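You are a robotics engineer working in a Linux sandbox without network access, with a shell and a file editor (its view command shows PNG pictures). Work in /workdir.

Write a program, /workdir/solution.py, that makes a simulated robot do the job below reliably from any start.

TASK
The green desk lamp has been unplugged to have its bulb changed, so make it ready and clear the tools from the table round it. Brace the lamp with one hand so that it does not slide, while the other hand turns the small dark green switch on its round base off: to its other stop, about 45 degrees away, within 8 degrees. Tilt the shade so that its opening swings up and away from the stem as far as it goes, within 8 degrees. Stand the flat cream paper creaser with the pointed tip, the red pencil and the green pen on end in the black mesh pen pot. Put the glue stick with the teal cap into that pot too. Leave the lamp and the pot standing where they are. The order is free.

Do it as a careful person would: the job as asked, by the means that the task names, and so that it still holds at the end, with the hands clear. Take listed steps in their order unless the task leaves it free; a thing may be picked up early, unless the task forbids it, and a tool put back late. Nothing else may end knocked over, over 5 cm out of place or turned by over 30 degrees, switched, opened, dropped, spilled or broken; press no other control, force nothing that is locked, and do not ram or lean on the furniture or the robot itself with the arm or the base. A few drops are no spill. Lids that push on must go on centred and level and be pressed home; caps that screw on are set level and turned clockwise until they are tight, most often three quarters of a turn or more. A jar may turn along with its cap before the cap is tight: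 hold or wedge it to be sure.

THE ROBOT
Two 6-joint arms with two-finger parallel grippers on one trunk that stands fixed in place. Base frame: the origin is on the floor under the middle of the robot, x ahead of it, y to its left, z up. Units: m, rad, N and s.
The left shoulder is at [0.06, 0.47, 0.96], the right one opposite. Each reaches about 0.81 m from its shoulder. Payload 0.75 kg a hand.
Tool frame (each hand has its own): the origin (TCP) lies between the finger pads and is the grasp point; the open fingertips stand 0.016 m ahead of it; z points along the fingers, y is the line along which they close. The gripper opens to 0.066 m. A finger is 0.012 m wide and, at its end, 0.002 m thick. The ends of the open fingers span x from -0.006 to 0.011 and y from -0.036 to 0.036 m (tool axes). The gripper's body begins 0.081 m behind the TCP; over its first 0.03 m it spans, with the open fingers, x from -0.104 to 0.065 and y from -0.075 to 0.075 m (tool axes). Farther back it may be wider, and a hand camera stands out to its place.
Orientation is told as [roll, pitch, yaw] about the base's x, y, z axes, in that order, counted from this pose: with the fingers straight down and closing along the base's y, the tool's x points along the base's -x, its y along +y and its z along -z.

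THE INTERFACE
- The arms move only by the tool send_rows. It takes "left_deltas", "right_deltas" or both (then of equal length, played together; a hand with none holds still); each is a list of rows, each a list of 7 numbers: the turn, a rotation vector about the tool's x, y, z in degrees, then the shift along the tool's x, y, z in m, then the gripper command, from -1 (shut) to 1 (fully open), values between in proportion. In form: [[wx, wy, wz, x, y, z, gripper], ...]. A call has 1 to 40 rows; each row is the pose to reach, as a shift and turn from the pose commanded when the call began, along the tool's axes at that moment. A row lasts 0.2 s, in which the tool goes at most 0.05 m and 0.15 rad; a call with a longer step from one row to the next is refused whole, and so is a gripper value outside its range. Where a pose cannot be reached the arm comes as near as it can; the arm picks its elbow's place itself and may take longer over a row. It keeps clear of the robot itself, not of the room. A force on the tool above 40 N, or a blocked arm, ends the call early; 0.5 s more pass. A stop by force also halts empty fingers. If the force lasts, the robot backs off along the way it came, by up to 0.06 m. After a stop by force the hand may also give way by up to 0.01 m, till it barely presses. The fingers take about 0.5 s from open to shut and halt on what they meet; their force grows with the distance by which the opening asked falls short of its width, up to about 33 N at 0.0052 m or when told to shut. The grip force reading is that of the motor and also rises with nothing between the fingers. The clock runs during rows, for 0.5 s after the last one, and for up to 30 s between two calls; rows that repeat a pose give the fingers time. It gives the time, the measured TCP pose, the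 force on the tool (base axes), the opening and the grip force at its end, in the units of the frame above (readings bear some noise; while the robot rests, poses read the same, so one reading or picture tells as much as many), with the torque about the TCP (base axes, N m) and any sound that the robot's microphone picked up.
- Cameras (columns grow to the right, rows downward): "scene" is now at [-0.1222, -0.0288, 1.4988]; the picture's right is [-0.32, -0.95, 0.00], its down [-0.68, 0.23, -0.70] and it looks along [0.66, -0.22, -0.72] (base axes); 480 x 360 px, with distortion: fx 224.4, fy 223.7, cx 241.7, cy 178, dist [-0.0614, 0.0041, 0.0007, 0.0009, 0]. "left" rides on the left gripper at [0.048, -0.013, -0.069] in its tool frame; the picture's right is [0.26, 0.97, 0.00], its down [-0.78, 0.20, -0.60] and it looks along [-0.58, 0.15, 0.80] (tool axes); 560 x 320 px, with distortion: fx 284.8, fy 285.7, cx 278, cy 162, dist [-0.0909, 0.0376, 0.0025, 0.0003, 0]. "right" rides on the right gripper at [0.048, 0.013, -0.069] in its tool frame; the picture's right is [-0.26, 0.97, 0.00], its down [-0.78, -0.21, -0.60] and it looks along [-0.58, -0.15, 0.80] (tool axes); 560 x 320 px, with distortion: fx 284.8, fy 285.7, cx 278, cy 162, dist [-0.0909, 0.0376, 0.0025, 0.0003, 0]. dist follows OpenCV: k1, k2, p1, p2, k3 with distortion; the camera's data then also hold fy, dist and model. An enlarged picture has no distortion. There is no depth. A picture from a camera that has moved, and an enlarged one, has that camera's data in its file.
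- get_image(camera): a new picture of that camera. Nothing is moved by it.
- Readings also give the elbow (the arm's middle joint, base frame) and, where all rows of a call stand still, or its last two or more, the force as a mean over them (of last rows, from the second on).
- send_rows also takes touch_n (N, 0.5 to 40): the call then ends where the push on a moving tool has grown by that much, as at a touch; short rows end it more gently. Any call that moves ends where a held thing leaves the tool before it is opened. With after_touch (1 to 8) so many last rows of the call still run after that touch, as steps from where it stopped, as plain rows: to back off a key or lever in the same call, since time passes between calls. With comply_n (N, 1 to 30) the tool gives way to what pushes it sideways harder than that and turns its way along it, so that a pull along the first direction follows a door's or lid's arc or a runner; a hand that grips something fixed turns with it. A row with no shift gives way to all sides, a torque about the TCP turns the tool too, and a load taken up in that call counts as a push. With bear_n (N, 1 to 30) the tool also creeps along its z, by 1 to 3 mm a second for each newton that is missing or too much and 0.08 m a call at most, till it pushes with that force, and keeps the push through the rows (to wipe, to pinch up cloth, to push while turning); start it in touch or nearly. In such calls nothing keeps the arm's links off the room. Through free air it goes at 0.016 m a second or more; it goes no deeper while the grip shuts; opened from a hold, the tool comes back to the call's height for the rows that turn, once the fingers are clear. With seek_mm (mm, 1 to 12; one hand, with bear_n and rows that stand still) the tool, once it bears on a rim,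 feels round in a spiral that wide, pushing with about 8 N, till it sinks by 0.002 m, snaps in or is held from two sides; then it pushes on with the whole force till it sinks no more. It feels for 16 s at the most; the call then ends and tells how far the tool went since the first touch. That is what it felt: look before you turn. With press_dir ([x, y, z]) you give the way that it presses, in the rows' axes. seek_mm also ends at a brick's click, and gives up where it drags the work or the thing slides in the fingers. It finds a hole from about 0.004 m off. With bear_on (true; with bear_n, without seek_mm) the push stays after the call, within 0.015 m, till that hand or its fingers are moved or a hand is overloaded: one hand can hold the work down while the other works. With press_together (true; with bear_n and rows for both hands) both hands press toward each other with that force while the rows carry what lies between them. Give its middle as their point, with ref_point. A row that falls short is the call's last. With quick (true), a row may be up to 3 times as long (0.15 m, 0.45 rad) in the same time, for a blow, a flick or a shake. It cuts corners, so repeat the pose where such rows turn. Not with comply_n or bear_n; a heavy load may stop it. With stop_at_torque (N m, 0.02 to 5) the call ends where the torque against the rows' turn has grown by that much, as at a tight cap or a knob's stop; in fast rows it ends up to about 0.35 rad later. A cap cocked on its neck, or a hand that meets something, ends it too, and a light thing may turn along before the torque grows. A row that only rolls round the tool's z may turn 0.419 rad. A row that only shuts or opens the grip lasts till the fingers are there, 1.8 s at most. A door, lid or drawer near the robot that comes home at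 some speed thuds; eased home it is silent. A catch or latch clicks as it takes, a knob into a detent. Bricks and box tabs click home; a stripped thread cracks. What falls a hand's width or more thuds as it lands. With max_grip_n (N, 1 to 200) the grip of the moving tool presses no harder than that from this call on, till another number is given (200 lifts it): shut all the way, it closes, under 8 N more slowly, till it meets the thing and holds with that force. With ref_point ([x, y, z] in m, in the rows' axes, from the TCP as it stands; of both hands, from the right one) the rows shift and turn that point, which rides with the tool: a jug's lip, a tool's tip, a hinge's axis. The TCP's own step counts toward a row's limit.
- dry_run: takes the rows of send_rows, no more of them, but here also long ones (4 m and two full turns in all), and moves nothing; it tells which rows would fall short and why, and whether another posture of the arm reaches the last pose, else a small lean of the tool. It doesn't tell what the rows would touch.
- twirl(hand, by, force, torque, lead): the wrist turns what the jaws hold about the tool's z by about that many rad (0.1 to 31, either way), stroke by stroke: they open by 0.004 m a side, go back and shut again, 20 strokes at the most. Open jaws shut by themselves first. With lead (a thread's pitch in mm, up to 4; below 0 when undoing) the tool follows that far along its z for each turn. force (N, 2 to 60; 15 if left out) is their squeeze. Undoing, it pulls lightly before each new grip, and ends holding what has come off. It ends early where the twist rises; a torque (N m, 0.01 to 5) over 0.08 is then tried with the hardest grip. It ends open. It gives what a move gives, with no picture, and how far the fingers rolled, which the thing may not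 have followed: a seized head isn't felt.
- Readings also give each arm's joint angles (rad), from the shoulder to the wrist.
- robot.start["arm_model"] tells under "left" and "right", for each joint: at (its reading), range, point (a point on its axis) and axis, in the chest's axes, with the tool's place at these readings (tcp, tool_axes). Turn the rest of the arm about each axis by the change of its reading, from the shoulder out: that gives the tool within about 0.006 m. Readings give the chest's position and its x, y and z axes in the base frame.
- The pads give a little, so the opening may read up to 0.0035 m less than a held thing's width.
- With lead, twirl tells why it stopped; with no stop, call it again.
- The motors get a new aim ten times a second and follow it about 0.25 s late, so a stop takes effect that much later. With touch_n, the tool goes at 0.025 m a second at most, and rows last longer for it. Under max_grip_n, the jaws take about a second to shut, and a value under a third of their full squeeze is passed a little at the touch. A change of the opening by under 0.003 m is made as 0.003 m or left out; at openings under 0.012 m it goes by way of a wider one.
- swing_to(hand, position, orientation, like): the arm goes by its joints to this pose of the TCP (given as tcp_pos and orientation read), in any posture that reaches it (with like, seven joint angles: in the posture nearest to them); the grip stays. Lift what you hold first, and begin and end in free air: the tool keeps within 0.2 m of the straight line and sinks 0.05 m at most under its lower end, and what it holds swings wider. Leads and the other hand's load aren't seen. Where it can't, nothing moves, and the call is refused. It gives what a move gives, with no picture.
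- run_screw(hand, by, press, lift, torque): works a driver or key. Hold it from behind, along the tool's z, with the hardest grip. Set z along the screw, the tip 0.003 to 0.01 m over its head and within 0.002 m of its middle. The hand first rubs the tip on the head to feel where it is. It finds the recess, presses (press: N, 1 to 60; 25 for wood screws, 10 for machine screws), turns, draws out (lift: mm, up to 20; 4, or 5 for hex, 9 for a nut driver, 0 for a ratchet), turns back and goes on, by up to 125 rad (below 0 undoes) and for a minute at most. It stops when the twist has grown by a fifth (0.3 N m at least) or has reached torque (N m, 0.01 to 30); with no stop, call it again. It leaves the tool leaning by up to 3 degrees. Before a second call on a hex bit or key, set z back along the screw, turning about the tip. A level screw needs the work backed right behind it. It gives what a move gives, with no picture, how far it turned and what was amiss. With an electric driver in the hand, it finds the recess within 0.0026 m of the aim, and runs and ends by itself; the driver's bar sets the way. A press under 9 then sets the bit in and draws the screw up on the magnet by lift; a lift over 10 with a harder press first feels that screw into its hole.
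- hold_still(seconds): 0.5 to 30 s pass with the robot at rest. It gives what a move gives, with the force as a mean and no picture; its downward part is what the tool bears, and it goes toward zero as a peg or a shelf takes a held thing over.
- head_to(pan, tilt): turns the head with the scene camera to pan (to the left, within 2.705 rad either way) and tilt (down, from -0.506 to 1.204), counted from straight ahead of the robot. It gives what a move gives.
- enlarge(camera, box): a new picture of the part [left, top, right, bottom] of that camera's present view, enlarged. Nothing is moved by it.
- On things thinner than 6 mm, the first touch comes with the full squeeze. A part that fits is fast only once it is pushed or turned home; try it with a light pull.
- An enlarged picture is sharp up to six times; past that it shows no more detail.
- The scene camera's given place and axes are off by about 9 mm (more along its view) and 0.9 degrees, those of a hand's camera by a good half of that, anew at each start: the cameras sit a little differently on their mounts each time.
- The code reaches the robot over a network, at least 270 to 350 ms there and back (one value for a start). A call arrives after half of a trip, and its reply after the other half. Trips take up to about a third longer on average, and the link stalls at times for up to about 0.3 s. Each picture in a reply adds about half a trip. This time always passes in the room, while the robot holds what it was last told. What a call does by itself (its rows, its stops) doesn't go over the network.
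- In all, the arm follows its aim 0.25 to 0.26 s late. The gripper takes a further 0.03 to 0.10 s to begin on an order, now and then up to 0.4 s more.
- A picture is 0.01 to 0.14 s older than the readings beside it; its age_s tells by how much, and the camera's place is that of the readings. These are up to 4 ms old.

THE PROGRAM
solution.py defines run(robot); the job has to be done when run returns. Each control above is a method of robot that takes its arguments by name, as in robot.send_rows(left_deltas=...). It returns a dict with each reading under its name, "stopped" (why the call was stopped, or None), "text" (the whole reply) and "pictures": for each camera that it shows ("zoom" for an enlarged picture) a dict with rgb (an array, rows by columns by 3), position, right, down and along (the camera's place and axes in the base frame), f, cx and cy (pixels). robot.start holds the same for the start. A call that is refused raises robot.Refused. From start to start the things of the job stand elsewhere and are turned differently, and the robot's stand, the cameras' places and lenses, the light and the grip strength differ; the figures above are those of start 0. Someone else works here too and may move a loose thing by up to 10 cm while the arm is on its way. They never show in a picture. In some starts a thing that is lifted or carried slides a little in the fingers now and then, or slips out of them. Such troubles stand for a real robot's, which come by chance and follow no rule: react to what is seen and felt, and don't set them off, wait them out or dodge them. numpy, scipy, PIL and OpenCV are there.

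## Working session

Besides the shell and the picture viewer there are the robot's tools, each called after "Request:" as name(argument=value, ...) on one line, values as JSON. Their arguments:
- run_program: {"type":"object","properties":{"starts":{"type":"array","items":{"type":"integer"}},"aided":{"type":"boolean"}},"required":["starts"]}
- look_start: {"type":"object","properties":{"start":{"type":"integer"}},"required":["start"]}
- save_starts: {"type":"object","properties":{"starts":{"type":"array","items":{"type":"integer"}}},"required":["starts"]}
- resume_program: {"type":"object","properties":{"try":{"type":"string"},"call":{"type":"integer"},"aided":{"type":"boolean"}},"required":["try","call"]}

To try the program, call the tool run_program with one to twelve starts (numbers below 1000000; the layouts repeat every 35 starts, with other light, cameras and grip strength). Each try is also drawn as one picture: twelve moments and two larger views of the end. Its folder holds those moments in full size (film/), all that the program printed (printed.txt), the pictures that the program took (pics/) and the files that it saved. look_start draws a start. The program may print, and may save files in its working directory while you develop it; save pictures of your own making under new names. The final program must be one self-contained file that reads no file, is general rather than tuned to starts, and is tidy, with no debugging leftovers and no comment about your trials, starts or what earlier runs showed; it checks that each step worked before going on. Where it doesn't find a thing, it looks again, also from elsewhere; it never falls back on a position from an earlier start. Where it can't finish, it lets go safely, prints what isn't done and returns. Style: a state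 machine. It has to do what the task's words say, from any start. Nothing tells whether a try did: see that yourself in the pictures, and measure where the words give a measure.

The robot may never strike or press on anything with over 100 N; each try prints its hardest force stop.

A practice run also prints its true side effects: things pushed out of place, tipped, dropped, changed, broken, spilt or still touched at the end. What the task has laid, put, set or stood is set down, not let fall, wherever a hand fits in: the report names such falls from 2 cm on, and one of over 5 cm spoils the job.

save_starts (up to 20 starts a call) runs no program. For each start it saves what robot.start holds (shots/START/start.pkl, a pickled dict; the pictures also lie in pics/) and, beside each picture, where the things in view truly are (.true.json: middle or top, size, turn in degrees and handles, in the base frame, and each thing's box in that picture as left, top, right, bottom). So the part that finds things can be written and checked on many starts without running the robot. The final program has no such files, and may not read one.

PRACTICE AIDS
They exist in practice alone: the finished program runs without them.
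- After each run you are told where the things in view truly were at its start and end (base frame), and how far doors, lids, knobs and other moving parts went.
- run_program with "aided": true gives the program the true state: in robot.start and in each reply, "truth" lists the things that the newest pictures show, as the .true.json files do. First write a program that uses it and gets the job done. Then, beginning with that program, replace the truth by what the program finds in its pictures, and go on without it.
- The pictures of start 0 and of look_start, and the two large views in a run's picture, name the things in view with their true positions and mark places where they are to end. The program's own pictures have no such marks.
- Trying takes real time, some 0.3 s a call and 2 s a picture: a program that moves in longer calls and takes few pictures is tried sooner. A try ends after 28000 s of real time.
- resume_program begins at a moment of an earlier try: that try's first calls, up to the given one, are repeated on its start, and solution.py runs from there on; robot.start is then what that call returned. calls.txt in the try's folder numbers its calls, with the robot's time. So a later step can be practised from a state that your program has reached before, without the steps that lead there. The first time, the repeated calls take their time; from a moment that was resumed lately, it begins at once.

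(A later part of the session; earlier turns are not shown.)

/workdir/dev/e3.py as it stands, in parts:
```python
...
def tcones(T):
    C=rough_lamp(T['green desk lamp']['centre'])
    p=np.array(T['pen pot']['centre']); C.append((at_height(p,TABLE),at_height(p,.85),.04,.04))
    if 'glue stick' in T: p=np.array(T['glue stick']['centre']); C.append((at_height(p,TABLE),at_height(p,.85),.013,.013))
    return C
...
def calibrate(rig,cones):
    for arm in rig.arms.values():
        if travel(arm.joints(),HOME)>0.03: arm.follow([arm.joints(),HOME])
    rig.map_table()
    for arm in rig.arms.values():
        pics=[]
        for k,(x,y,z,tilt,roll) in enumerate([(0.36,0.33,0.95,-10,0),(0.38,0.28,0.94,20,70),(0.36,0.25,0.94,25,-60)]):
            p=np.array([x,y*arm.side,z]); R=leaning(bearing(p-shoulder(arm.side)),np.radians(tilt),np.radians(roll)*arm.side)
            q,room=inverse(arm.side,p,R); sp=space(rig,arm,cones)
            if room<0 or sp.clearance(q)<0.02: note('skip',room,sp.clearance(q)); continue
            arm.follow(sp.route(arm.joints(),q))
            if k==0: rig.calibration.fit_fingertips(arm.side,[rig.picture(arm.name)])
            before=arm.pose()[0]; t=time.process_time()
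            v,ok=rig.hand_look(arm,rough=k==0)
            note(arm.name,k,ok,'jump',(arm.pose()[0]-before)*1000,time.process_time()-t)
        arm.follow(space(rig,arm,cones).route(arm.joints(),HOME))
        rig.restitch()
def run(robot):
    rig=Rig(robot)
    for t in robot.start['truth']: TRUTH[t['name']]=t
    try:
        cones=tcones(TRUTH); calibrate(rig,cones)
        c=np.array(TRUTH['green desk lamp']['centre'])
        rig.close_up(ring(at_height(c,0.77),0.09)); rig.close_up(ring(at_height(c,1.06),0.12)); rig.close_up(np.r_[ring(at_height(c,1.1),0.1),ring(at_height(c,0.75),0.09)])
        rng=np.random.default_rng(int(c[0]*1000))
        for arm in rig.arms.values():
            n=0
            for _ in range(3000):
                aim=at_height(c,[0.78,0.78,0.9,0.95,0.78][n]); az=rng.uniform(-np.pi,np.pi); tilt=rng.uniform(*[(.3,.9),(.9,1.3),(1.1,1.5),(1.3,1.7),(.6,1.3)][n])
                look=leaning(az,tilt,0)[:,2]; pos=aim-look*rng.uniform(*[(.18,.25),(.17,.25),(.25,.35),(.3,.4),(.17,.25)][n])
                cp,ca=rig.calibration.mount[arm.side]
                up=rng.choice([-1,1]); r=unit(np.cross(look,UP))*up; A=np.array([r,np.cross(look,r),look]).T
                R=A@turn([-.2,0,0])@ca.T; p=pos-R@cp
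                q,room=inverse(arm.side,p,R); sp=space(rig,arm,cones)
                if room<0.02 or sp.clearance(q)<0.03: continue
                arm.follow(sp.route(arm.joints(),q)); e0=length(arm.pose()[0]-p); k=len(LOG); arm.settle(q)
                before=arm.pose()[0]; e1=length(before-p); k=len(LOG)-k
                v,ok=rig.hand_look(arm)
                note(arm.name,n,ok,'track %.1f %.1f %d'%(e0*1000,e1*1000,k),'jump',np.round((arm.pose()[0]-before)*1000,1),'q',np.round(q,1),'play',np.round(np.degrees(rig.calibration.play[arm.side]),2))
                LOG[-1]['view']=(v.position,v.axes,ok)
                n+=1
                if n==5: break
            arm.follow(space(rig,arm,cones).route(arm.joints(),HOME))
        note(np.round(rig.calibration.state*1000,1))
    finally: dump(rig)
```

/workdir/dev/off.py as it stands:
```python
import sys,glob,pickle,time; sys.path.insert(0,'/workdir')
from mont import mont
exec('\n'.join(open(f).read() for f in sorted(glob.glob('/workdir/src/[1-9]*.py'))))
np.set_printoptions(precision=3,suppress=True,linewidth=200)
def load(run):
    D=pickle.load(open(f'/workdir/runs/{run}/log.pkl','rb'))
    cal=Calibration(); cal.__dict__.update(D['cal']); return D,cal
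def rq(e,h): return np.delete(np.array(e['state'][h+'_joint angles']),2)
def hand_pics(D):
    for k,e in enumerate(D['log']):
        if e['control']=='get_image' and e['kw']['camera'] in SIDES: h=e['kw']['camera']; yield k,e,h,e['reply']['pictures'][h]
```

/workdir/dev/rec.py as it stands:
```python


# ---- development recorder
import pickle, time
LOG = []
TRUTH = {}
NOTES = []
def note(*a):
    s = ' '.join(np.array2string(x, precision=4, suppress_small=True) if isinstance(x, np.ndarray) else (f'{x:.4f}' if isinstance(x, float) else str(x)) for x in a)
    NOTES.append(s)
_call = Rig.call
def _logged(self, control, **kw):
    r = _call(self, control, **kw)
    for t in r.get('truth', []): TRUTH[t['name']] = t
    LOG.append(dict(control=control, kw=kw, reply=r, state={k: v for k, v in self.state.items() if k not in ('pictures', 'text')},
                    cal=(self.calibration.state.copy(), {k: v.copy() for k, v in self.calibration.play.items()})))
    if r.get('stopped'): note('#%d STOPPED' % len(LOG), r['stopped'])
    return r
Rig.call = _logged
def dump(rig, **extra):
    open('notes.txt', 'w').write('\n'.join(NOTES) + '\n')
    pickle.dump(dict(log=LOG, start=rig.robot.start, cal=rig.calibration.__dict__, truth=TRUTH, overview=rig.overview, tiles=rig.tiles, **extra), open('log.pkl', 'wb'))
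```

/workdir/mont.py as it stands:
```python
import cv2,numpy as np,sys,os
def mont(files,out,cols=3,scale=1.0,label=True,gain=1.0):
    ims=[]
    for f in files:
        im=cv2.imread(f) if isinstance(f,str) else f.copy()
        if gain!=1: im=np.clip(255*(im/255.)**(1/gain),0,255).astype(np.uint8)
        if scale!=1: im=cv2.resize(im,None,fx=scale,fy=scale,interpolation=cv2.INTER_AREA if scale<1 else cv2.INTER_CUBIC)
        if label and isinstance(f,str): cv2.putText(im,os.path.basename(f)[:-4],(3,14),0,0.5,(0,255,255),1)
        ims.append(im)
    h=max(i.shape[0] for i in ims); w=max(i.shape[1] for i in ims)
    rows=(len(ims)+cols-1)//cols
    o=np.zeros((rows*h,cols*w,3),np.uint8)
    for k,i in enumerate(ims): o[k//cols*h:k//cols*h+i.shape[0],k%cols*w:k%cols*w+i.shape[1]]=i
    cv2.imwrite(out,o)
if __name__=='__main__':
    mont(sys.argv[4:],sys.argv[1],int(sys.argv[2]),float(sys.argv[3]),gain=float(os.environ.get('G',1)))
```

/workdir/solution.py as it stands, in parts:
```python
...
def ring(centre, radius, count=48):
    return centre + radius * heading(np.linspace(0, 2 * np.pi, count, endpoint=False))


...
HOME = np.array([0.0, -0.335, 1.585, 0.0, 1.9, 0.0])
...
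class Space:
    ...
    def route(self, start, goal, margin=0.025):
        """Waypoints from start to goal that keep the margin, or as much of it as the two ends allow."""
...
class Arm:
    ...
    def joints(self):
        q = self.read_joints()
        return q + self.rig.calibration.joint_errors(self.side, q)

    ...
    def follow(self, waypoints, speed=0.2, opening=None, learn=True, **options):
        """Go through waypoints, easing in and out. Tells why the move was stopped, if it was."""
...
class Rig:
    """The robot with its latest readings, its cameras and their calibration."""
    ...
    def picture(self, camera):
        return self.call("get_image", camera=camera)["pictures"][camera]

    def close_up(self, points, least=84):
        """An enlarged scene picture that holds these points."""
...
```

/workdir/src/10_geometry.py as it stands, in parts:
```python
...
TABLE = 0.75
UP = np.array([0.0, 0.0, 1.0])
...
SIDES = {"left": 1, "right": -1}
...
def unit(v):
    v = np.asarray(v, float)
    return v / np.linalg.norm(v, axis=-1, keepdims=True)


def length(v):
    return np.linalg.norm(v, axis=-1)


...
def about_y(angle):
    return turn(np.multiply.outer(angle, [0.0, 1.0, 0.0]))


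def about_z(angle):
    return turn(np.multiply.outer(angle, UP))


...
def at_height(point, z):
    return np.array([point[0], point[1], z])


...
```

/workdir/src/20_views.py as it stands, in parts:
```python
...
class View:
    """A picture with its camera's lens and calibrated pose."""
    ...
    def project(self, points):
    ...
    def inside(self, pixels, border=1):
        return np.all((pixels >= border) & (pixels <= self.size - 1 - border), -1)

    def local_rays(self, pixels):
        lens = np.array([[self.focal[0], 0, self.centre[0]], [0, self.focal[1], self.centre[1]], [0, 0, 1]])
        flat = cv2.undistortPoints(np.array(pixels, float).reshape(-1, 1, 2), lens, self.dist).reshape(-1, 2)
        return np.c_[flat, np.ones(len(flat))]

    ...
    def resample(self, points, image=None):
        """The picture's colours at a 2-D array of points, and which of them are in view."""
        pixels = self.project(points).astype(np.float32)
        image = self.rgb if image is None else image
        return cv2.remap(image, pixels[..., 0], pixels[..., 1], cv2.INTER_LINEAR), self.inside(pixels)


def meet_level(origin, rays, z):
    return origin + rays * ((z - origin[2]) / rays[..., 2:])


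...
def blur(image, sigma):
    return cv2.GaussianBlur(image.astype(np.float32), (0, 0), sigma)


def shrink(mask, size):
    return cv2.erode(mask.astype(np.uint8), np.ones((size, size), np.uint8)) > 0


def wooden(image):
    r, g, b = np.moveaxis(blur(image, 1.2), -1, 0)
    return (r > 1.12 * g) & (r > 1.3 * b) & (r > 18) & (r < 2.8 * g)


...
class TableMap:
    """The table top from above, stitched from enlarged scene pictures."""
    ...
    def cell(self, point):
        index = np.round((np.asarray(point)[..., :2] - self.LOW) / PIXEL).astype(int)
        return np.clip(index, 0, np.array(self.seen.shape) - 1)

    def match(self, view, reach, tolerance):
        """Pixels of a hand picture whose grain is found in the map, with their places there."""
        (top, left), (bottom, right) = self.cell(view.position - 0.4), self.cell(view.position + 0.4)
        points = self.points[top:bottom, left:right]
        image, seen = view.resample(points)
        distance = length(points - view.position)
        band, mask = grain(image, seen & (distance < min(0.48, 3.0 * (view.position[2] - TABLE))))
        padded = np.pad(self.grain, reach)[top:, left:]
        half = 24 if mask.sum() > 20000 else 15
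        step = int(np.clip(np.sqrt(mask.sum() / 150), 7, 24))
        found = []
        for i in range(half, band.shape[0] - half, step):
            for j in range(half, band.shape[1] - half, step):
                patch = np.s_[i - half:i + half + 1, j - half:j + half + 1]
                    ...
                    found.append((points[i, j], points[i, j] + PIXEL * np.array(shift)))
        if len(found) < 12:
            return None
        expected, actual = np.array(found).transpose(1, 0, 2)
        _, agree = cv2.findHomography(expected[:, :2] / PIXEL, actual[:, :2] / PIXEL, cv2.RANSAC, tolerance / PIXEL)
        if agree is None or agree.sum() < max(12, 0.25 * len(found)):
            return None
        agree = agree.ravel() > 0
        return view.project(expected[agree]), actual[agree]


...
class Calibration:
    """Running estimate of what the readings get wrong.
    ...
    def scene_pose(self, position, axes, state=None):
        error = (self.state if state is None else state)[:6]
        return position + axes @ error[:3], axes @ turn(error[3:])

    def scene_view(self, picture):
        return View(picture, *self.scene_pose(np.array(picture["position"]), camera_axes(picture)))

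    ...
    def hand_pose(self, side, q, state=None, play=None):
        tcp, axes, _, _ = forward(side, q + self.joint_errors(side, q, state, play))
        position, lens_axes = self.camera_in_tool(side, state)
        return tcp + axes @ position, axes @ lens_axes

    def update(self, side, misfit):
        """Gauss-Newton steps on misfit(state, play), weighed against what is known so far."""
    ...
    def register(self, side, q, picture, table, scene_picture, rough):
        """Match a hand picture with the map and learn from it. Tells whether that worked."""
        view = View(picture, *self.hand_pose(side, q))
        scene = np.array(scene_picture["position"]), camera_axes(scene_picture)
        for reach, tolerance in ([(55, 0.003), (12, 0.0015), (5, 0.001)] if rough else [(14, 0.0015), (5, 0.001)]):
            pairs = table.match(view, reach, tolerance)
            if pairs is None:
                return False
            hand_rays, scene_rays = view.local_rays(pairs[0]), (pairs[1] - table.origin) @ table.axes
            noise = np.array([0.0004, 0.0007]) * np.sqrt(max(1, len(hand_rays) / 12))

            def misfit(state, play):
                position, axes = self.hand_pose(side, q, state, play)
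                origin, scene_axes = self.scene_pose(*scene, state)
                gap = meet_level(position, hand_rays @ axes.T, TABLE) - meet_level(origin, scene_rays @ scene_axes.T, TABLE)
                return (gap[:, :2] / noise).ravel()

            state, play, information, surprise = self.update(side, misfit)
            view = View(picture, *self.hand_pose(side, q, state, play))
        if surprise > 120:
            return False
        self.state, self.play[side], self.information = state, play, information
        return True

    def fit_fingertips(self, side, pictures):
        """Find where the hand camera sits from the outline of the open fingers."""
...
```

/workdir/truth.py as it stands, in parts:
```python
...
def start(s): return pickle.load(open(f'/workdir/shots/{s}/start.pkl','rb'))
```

View /workdir/v/a.png

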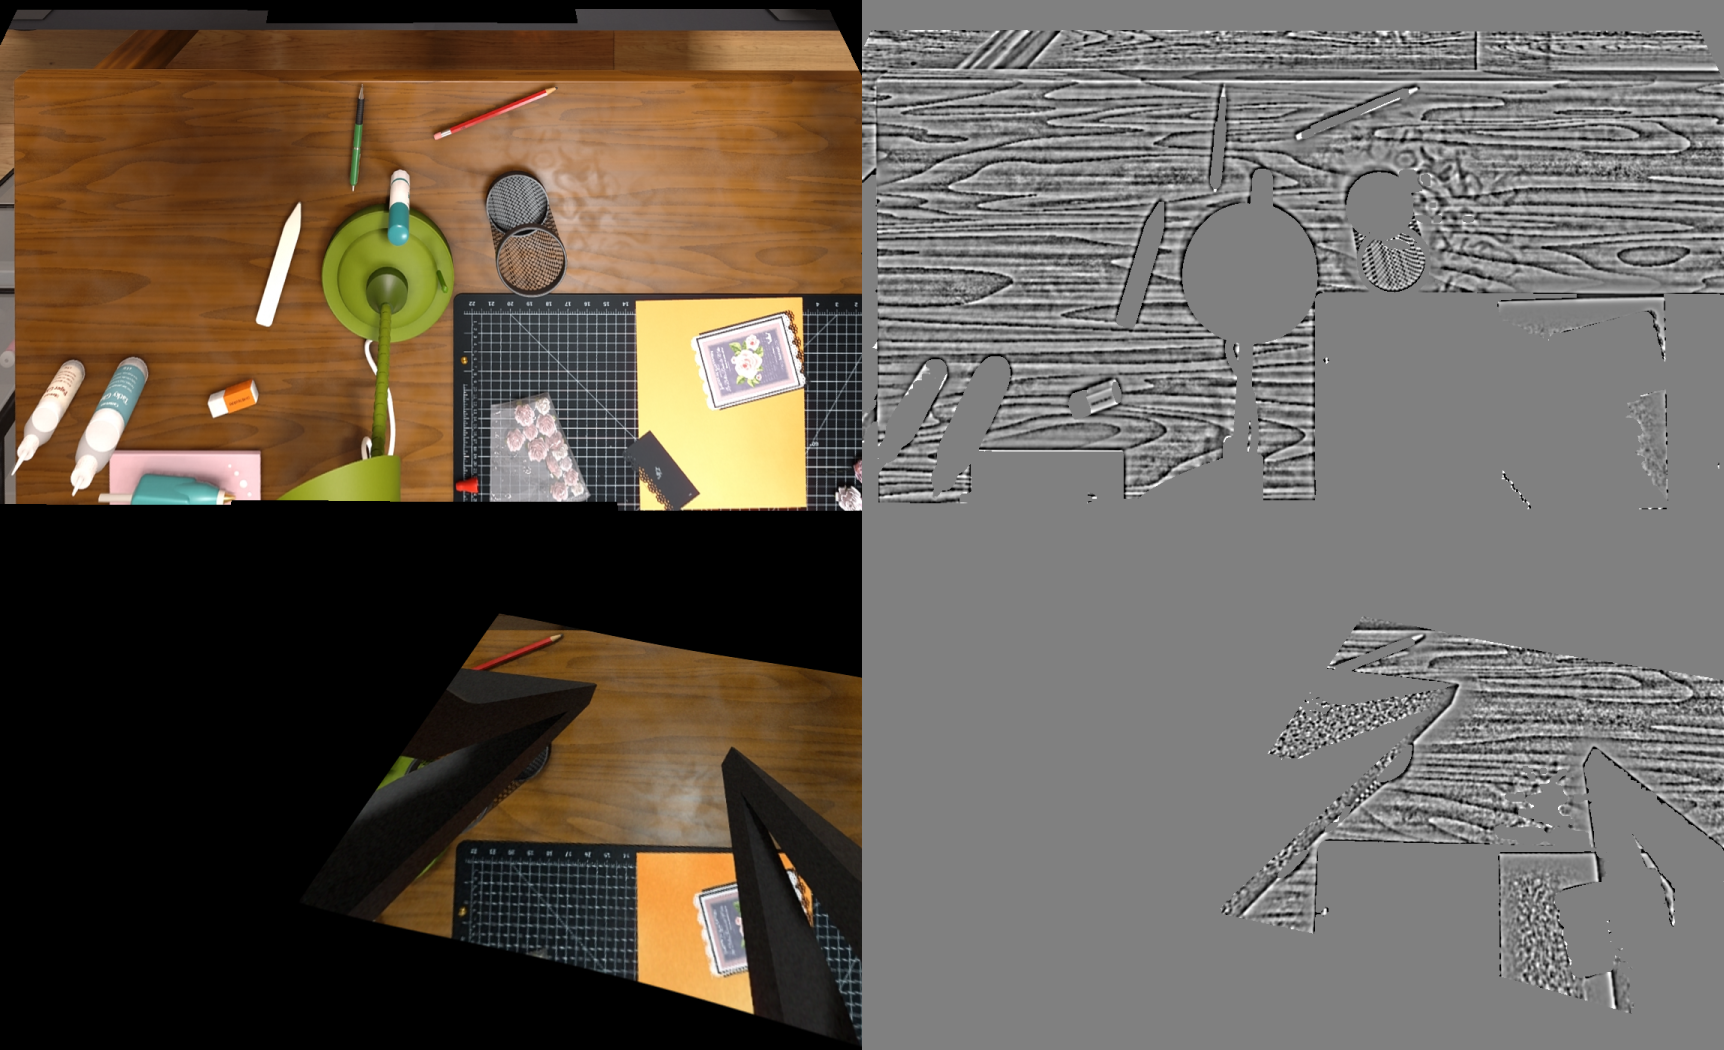

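```bash
cd /workdir/dev; cat > t3.py <<'E'
from off import *
D,c0=load(sys.argv[1]); cal=Calibration(); cal.mount=c0.mount
T=TableMap([cal.scene_view(t) for t in D['tiles']])
up=cal.update
def u2(side,mis):
    r=up(side,mis); print('   n',len(mis(r[0],r[1]))//2,'rms0 %.2f rms %.2f'%(mis(cal.state,0*r[1]).std(),mis(r[0],r[1]).std()),'surprise %.1f'%r[3],np.degrees(r[1]).round(2),(r[0][:6]*1000).round(0)); return r
cal.update=u2
seen=set()
for n,(k,e,h,p) in enumerate(hand_pics(D)):
    if h not in seen: cal.fit_fingertips(SIDES[h],[p]); seen.add(h); first=True; continue
    print(k,h,cal.register(SIDES[h],rq(e,h),p,T,D['overview'],first)); first=False
E
python3 t3.py 006_start0
```

```text
   n 8 rms0 2.13 rms 0.01 surprise 0.3 [0. 0. 0. 0. 0. 0.] [0. 0. 0. 0. 0. 0.]
   n 90 rms0 14.79 rms 0.30 surprise 3.4 [ 0.   -0.    0.    0.    0.02 -0.  ] [ 3. -5. 10.  6.  2.  3.]
12 left False
14 left False
16 left False
   n 8 rms0 2.97 rms 0.01 surprise 1.8 [0. 0. 0. 0. 0. 0.] [0. 0. 0. 0. 0. 0.]
   n 172 rms0 5.22 rms 0.24 surprise 4.9 [ 0.   -0.    0.   -0.01  0.02 -0.  ] [  0. -10.  11.   5.   1.  -4.]
20 right False
22 right False
24 right False
33 left False
39 right False
```

```bash
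cd /workdir; python3 - <<'E'
s=open('src/20_views.py').read()
s=s.replace('''    def match(self, view, reach, tolerance):
        """Pixels of a hand picture whose grain is found in the map, with their places there."""
        (top, left), (bottom, right) = self.cell(view.position - 0.4), self.cell(view.position + 0.4)
        points = self.points[top:bottom, left:right]
        image, seen = view.resample(points)
''','''    def scene_rays(self, points):
        return (points - self.origin) @ self.axes

    def match(self, view, scene_pose, reach, tolerance):
        """Pixels of a hand picture whose grain is found in the map, with the scene camera's rays to it."""
        (top, left), (bottom, right) = self.cell(view.position - 0.4), self.cell(view.position + 0.4)
        points = self.points[top:bottom, left:right]

        def corrected(map_points):
            return meet_level(scene_pose[0], self.scene_rays(map_points) @ scene_pose[1].T, TABLE)

        image, seen = view.resample(corrected(points))
''')
s=s.replace("return view.project(expected[agree]), actual[agree]","return view.project(corrected(expected[agree])), self.scene_rays(actual[agree])")
s=s.replace('''        view = View(picture, *self.hand_pose(side, q))
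        scene = np''','''        state, play = self.state, self.play[side]
        scene = np''')
s=s.replace('''            pairs = table.match(view, reach, tolerance)
''','''            view = View(picture, *self.hand_pose(side, q, state, play))
            pairs = table.match(view, self.scene_pose(*scene, state), reach, tolerance)
''')
s=s.replace("view.local_rays(pairs[0]), (pairs[1] - table.origin) @ table.axes","view.local_rays(pairs[0]), pairs[1]")
s=s.replace('''            state, play, information, surprise = self.update(side, misfit)
            view = View(picture, *self.hand_pose(side, q, state, play))
''','''            state, play, information, surprise = self.update(side, misfit)
''')
s=s.replace("(r > 1.12 * g) & (r > 1.3 * b) & (r > 18)","(r > 1.06 * g) & (r > 1.14 * b) & (r > 18)")
open('src/20_views.py','w').write(s)
E
cd dev; for s in 0 3 6; do python3 t3.py 006_start$s | awk '/^ /{l=$0;next}{print $0, l}'; done
```

```text
12 left True    n 100 rms0 14.58 rms 0.15 surprise 4.2 [ 0.   -0.    0.    0.01  0.02 -0.  ] [ 2. -3.  9.  8.  4. -0.]
14 left True    n 20 rms0 1.13 rms 0.61 surprise 1.3 [ 0.02  0.   -0.02 -0.03 -0.06 -0.06] [-0. -1. 10. 10.  6. -0.]
16 left True    n 82 rms0 1.01 rms 0.16 surprise 1.0 [ 0.04 -0.01 -0.01 -0.01 -0.02 -0.02] [-3. -2. 15.  9.  7.  0.]
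20 right True    n 171 rms0 2.69 rms 0.10 surprise 4.0 [ 0.01 -0.    0.   -0.01  0.01 -0.  ] [-0. -6. 16.  8.  3. -4.]
22 right True    n 97 rms0 0.98 rms 0.14 surprise 1.1 [-0.02 -0.02 -0.01 -0.01 -0.01 -0.02] [-0. -5. 18.  8.  2. -4.]
24 right True    n 123 rms0 0.88 rms 0.18 surprise 3.6 [ 0.04 -0.02  0.08  0.01  0.09  0.03] [ 0. -6. 20.  8.  0. -5.]
33 left True    n 57 rms0 2.20 rms 0.28 surprise 1.7 [ 0.01 -0.01  0.   -0.02 -0.01 -0.  ] [-0. -7. 19.  7.  1. -5.]
39 right True    n 30 rms0 2.76 rms 0.66 surprise 13.1 [-0.17 -0.01  0.11  0.05  0.15  0.19] [ 1. -7. 18.  7. -3. -6.]
14 left True    n 78 rms0 7.97 rms 0.15 surprise 1.7 [-0.    0.    0.   -0.    0.01  0.  ] [-1.  4.  3.  5. -5.  4.]
16 left True    n 47 rms0 3.05 rms 0.25 surprise 1.5 [-0.01 -0.02 -0.02 -0.02 -0.06 -0.02] [-1.  4.  4.  6. -4.  4.]
18 left True    n 51 rms0 2.92 rms 0.32 surprise 3.9 [-0.02 -0.03  0.05  0.01  0.17  0.03] [-0.  5.  5.  7. -4.  5.]
22 right True    n 123 rms0 6.16 rms 0.14 surprise 2.6 [ 0.01 -0.    0.   -0.   -0.   -0.  ] [ 2.  1.  2.  7. -5.  1.]
24 right True    n 63 rms0 3.44 rms 0.24 surprise 3.4 [-0.06 -0.03 -0.   -0.03  0.01  0.01] [ 3. -0.  2.  6. -7. -0.]
26 right True    n 111 rms0 0.61 rms 0.16 surprise 1.0 [-0.   -0.    0.05  0.01  0.06  0.04] [ 4. -1.  2.  6. -8. -1.]
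36 left True    n 76 rms0 1.35 rms 0.25 surprise 3.6 [-0.    0.    0.01  0.02 -0.06 -0.05] [ 3. -1.  3.  4. -9. -3.]
45 right True    n 89 rms0 1.62 rms 0.18 surprise 3.6 [ 0.01  0.01  0.01 -0.03 -0.08 -0.07] [ 4. -0.  2.  4. -9. -1.]
50 right True    n 69 rms0 1.61 rms 0.24 surprise 3.6 [-0.09  0.01  0.09 -0.    0.04 -0.04] [  4.  -1.   2.   4. -10.  -2.]
56 right True    n 39 rms0 0.53 rms 0.30 surprise 0.9 [-0.03 -0.02 -0.02  0.01 -0.01  0.03] [ 4. -1.  3.  3. -9. -1.]
60 right False    n 39 rms0 0.53 rms 0.30 surprise 0.9 [-0.03 -0.02 -0.02  0.01 -0.01  0.03] [ 4. -1.  3.  3. -9. -1.]
65 right True    n 49 rms0 1.32 rms 0.26 surprise 1.7 [-0.06 -0.05 -0.07  0.03  0.    0.02] [ 4. -0.  3.  4. -9. -1.]
12 left True    n 76 rms0 11.63 rms 0.19 surprise 5.9 [-0.   -0.    0.    0.01 -0.01  0.  ] [ 9. -8.  4.  8. -2. 10.]
14 left True    n 39 rms0 3.08 rms 0.42 surprise 5.0 [-0.09 -0.03 -0.03 -0.03  0.   -0.  ] [10. -4. 11. 10. -4. 12.]
16 left True    n 44 rms0 1.33 rms 0.34 surprise 3.7 [-0.01 -0.01 -0.   -0.05  0.   -0.04] [ 4. -5. 10. 11.  1. 13.]
20 right True    n 116 rms0 6.91 rms 0.17 surprise 2.3 [-0.    0.   -0.   -0.   -0.01  0.  ] [ 2. -6.  8. 11.  4. 11.]
22 right True    n 79 rms0 2.71 rms 0.17 surprise 2.7 [-0.    0.01  0.02  0.01  0.01 -0.02] [-1. -3. 10. 12.  7. 14.]
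24 right True    n 93 rms0 0.28 rms 0.19 surprise 1.1 [ 0.   -0.02  0.04 -0.02  0.07 -0.01] [-0. -4. 11. 11.  7. 13.]
34 left True    n 87 rms0 6.06 rms 0.20 surprise 3.7 [-0.04 -0.02  0.01  0.02  0.07 -0.01] [-2. -5.  8. 11.  8. 13.]
41 right True    n 70 rms0 0.84 rms 0.24 surprise 3.5 [-0.09 -0.02  0.06 -0.02  0.09  0.04] [-3. -5.  8. 11.  8. 13.]
46 right True    n 61 rms0 0.54 rms 0.24 surprise 1.2 [-0.06 -0.    0.02 -0.01  0.02  0.06] [-4. -5.  8. 11.  9. 13.]
51 right True    n 25 rms0 0.67 rms 0.45 surprise 2.4 [ 0.04 -0.04 -0.03 -0.03 -0.07  0.02] [-4. -5.  8. 10. 10. 13.]
56 right False    n 25 rms0 0.67 rms 0.45 surprise 2.4 [ 0.04 -0.04 -0.03 -0.03 -0.07  0.02] [-4. -5.  8. 10. 10. 13.]
61 right True    n 63 rms0 0.63 rms 0.26 surprise 1.6 [-0.11  0.01  0.02 -0.01  0.05 -0.  ] [-4. -5.  8. 10. 10. 13.]
```

```bash
cd /workdir/dev; cat > t4.py <<'E'
from off import *
allv=[]
for run in['006_start0','006_start3','006_start6']:
    D,c0=load(run); cal=Calibration(); cal.mount=c0.mount
    T=TableMap([cal.scene_view(t) for t in D['tiles']]); seen=set(); V=[]
    for n,(k,e,h,p) in enumerate(hand_pics(D)):
        if h not in seen: cal.fit_fingertips(SIDES[h],[p]); seen.add(h); first=True; continue
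        ok=cal.register(SIDES[h],rq(e,h),p,T,D['overview'],first); first=False
        if 'view' in e: V.append((h,rq(e,h),p,cal.play[SIDES[h]].copy()))
    views=[View(p,*cal.hand_pose(SIDES[h],q,play=pl)) for h,q,p,pl in V]
    views+=[cal.scene_view(e['reply']['pictures']['zoom']) for e in D['log'] if e['control']=='enlarge'][8:]
    allv+=[(run,v.picture,v.position,v.axes,D['truth']) for v in views]
pickle.dump(allv,open('lampviews.pkl','wb'))
mont([(v[1]['rgb'][::-1,::-1,::-1] if v[3][2,1]>0 else v[1]['rgb'][...,::-1]) for v in allv[5:]],'/workdir/v/a.png',5,0.7,gain=1.3)
E
python3 t4.py
```

```text
(no output)
```

View /workdir/v/a.png

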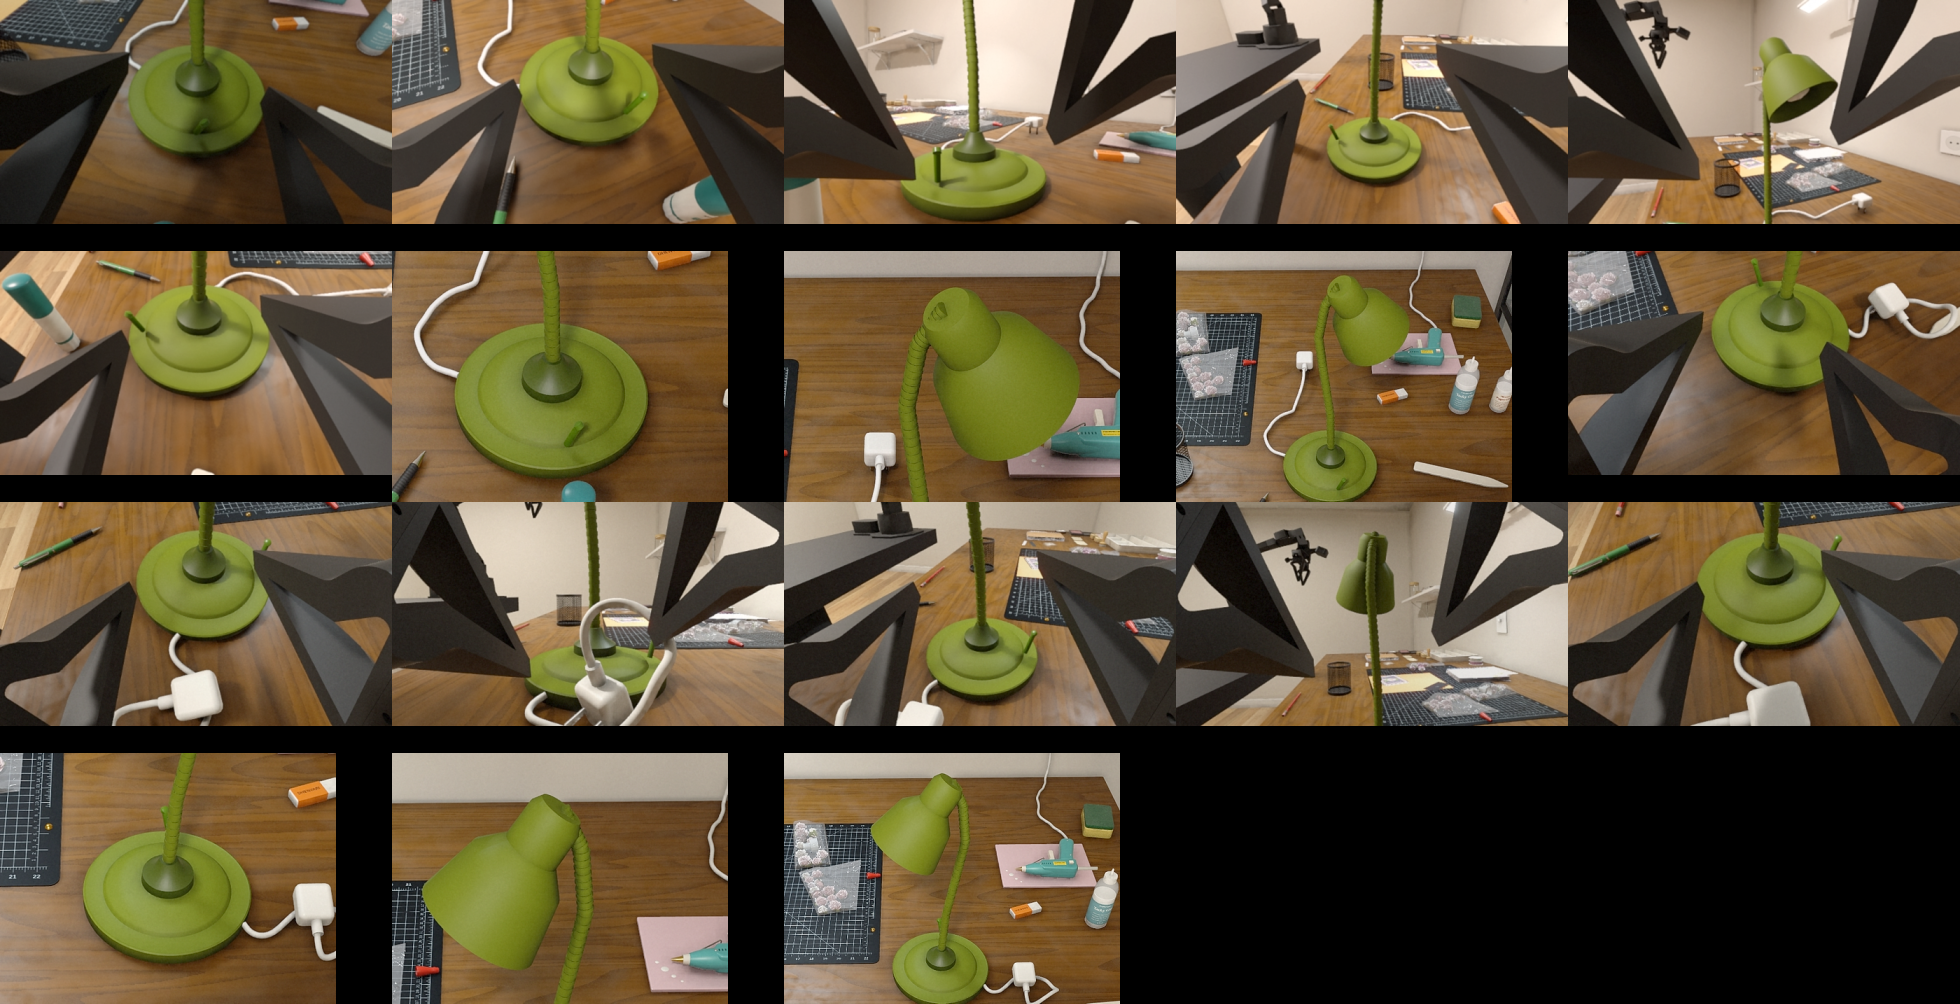

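```bash
cd /workdir/dev; cat > t5.py <<'E'
from off import *
A=pickle.load(open('lampviews.pkl','rb'))
def green(rgb):
    r,g,b=np.moveaxis(blur(rgb,0.7),-1,0); return (g>r*1.0)&(b<0.62*g)&(g>14)
def hull_distance(view,part,pix):
    h=cv2.convexHull(view.project(part).astype(np.float32),returnPoints=False).ravel(); h=view.project(part)[h]
    e=np.roll(h,-1,0)-h; n=np.c_[e[:,1],-e[:,0]]/(length(e)[:,None]+1e-12)
    return (pix@n.T-(h*n).sum(1)).max(1)
def circ(c,ax,r,n=40):
    ax=unit(ax); u=unit(np.cross(ax,[0.03,1,0.01])); v=np.cross(ax,u); t=np.linspace(0,2*np.pi,n,endpoint=False)[:,None]
    return c+r*(np.cos(t)*u+np.sin(t)*v)
ZS=[.06,.13,.2,.26,.30,.33,.345]
x0=dict(base=[85.5,18,80,21,60,30],stem=[0,0,0,0,-12,0,-25,0,-27,0,-20,0,-10,0],sr=[7],sh=[0,0,370,35,0],prof=[20,45,27,50,40,80,52,130,58],lev=[13.7,-66.6,22,26,-75,55,3.2])
keys=list(x0); X0=np.concatenate([x0[k] for k in keys]).astype(float)
def un(x):
    o={};i=0
    for k in keys: o[k]=x[i:i+len(x0[k])]/1000; i+=len(x0[k])
    return o
def parts(x):
    m=un(x); b=m['base']; P=[]
    P.append(np.r_[circ(UP*.003,UP,b[0],64),circ(UP*b[1],UP,b[0],64),circ(UP*b[3],UP,b[2],64)]); P.append(np.r_[circ(UP*.02,UP,b[4]),circ(UP*b[5],UP,.04)])
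    S=np.c_[m['stem'].reshape(-1,2),ZS]
    for a,c in zip(S,S[1:]): P.append(np.r_[circ(a,c-a,m['sr'][0],12),circ(c,c-a,m['sr'][0],12)])
    o=m['sh'][:3]; ax=about_z(np.radians(m['sh'][4]*1000))@about_y(-np.radians(m['sh'][3]*1000))@-UP; p=m['prof']
    P.append(np.r_[circ(o,ax,p[0]),circ(o+ax*p[1],ax,p[2])]); P.append(np.r_[circ(o+ax*p[1],ax,p[2]),circ(o+ax*p[3],ax,p[4]),circ(o+ax*p[5],ax,p[6]),circ(o+ax*p[7],ax,p[8])])
    l=m['lev']; P.append(np.r_[circ(l[:3],l[3:6]-l[:3],l[6],12),circ(l[3:6],l[3:6]-l[:3],l[6],12)])
    return P
V=[]
runs=sorted({a[0] for a in A})
for run,pic,pos,ax,T in A:
    v=View(pic,pos,ax); m=green(v.rgb); m=cv2.morphologyEx(m.astype(np.uint8),cv2.MORPH_OPEN,np.ones((3,3)))
    cs=cv2.findContours(m,cv2.RETR_EXTERNAL,cv2.CHAIN_APPROX_NONE)[0]; pix=np.concatenate([c[:,0] for c in cs if len(c)>80]).astype(float)
    dark=~shrink((v.rgb.max(-1).astype(int)-v.rgb.min(-1)>14)|(v.rgb.max(-1)>110),7)&~shrink(m,1)
    dark=cv2.dilate(shrink(dark,9).astype(np.uint8),np.ones((17,17)))>0
    pix=pix[v.inside(pix,3)&~dark[pix[:,1].astype(int),pix[:,0].astype(int)]][::2]
    L=T['green desk lamp']; V.append((v,pix,at_height(L['centre'],TABLE),np.radians(L['yaw']-90),runs.index(run)))
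def place(P,c,y): R=about_z(y); return [p@R.T+c for p in P]
n=len(X0)
def res(x):
    P=parts(x[:n]); o=[(x[:n]-X0)/60,x[n:]/1.5]
    for v,pix,c,y,k in V:
        e=x[n+4*k:n+4*k+4]
        d=np.min([hull_distance(v,p,pix) for p in place(P,c+e[:3]/1000,y+e[3]*.005)],0)+0.5
        o.append(d*length(v.position-c-.1*UP)/v.focal[0]*1000)
    return np.concatenate(o)
x=np.r_[X0,np.zeros(12)]
for fs in(4,0.8): x=least_squares(res,x,loss='cauchy',f_scale=fs,max_nfev=12,diff_step=None).x
for k,v in un(x[:n]).items(): print(k,(v*1000).round(1))
print(x[n:].reshape(-1,4))
out=[]
for v,pix,c,y,k in V:
    e=x[n+4*k:n+4*k+4]; im=v.rgb[...,::-1].copy()
    for p in place(parts(x[:n]),c+e[:3]/1000,y+e[3]*.005): cv2.polylines(im,[(cv2.convexHull(v.project(p).astype(np.float32))*16).astype(np.int32)],True,(255,0,255),1,cv2.LINE_AA,4)
    out.append(im)
mont([out[i] for i in(3,7,8,9,11,12,17,20,21)],'/workdir/v/a.png',3,1)
E
time python3 t5.py
```

```text
base [85.6 10.8 84.8 10.6 47.2 21.1]
stem [ -0.5   0.1  -3.5   0.3 -13.4   1.7 -22.9   5.  -25.1   4.2 -19.7   3.3 -17.1   2.7]
sr [5.6]
sh [  0.8   0.7 370.2  34.5  28.5]
prof [ 19.8  40.2  23.8  58.5  40.8  72.2  44.  113.2  53.9]
lev [ 12.3 -65.8  21.7  23.5 -73.7  58.3   2.2]
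[[-3.733 -0.905  2.707 -0.297]
 [-1.239  2.108  2.549 -3.038]
 [ 1.616 -3.589  2.6    4.221]]
real	0m39.970s
user	0m41.680s
sys	0m0.180s
```

View /workdir/v/a.png

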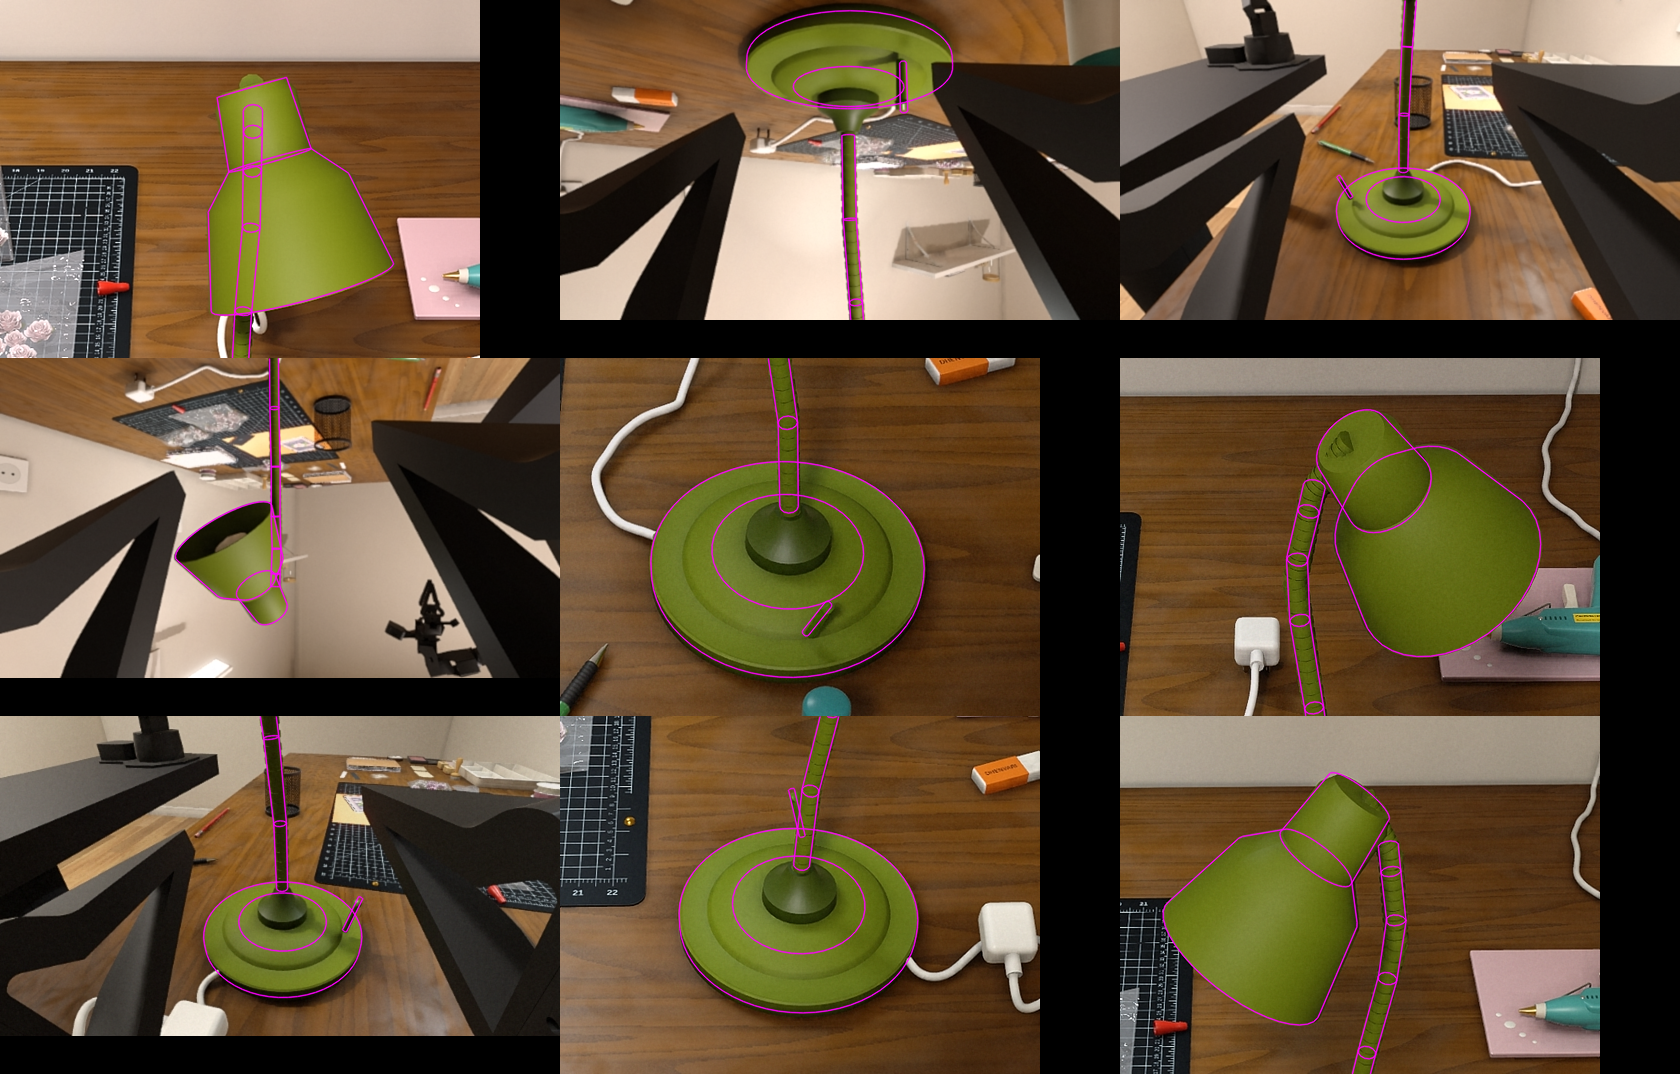

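```bash
cd /workdir/dev; cat > t6.py <<'E'
from off import *
A=pickle.load(open('lampviews.pkl','rb')); out=[];o2=[]
for i in(2,5,6,7,8,10,11,14,15,17,19,20):
    run,pic,pos,ax,T=A[i]; v=View(pic,pos,ax); L=T['green desk lamp']
    p=at_height(L['centre'],TABLE)+about_z(np.radians(L['yaw']-90))@[.018,-.07,.042]; u=v.project(p); s=0.04*v.focal[0]/length(p-pos)
    M=np.float32([[s/80,0,u[0]-s],[0,s/80,u[1]-s]]); im=cv2.warpAffine(v.rgb,M,(160,160),flags=cv2.INTER_CUBIC|cv2.WARP_INVERSE_MAP)
    f=blur(im,1.5)+3; out.append(im[...,::-1]); o2.append(cv2.cvtColor(np.clip(np.log(f[...,1]/f[...,0])*400,0,255).astype(np.uint8),8))
mont(out+o2,'/workdir/v/a.png',12,1)
E
python3 t6.py
```

```text
(no output)
```

View /workdir/v/a.png

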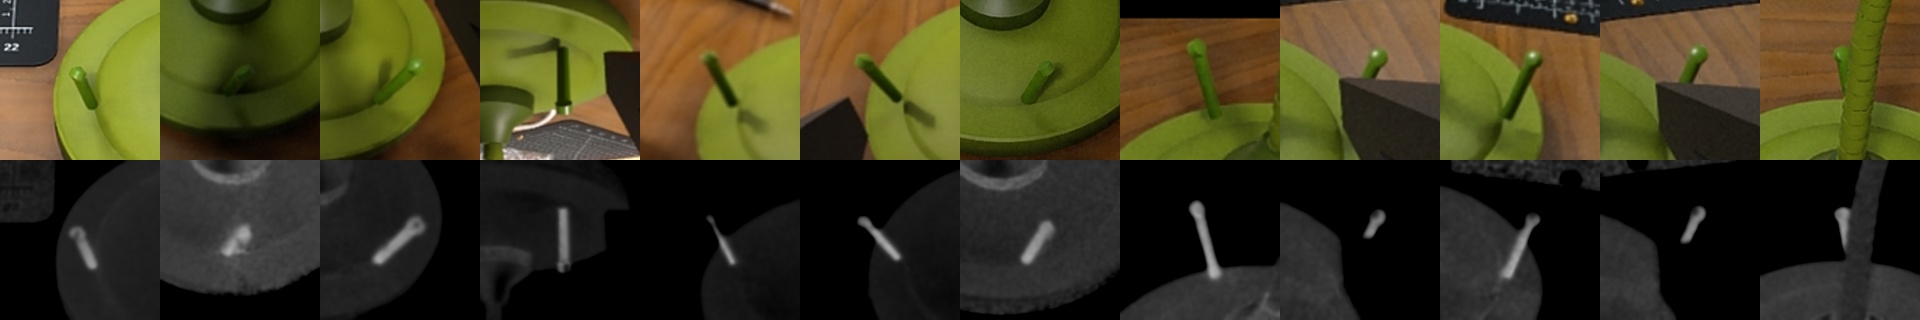

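```bash
cd /workdir; python3 - <<'E'
s=open('dev/e3.py').read()
s=s[:s.index('def run(robot)')]
s=s.replace("arm.follow(sp.route(arm.joints(),q))","arm.follow(sp.route(arm.joints(),q),0.3)").replace("route(arm.joints(),HOME))","route(arm.joints(),HOME),0.3)")
open('dev/common.py','w').write(s)
E
cat > dev/e4.py <<'E'
def run(robot):
    rig=Rig(robot)
    for t in robot.start['truth']: TRUTH[t['name']]=t
    try:
        cones=tcones(TRUTH); calibrate(rig,cones)
        c=np.array(TRUTH['green desk lamp']['centre'])
        rig.picture('scene')
        rig.close_up(ring(at_height(c,0.77),0.1)); rig.close_up(ring(at_height(c,1.06),0.13))
        rig.close_up(ring(np.array(TRUTH['pen pot']['centre']),0.09))
    finally: dump(rig)
E
cat src/[1-5]*.py dev/rec.py dev/common.py dev/e4.py > solution.py
```

```text
(no output)
```

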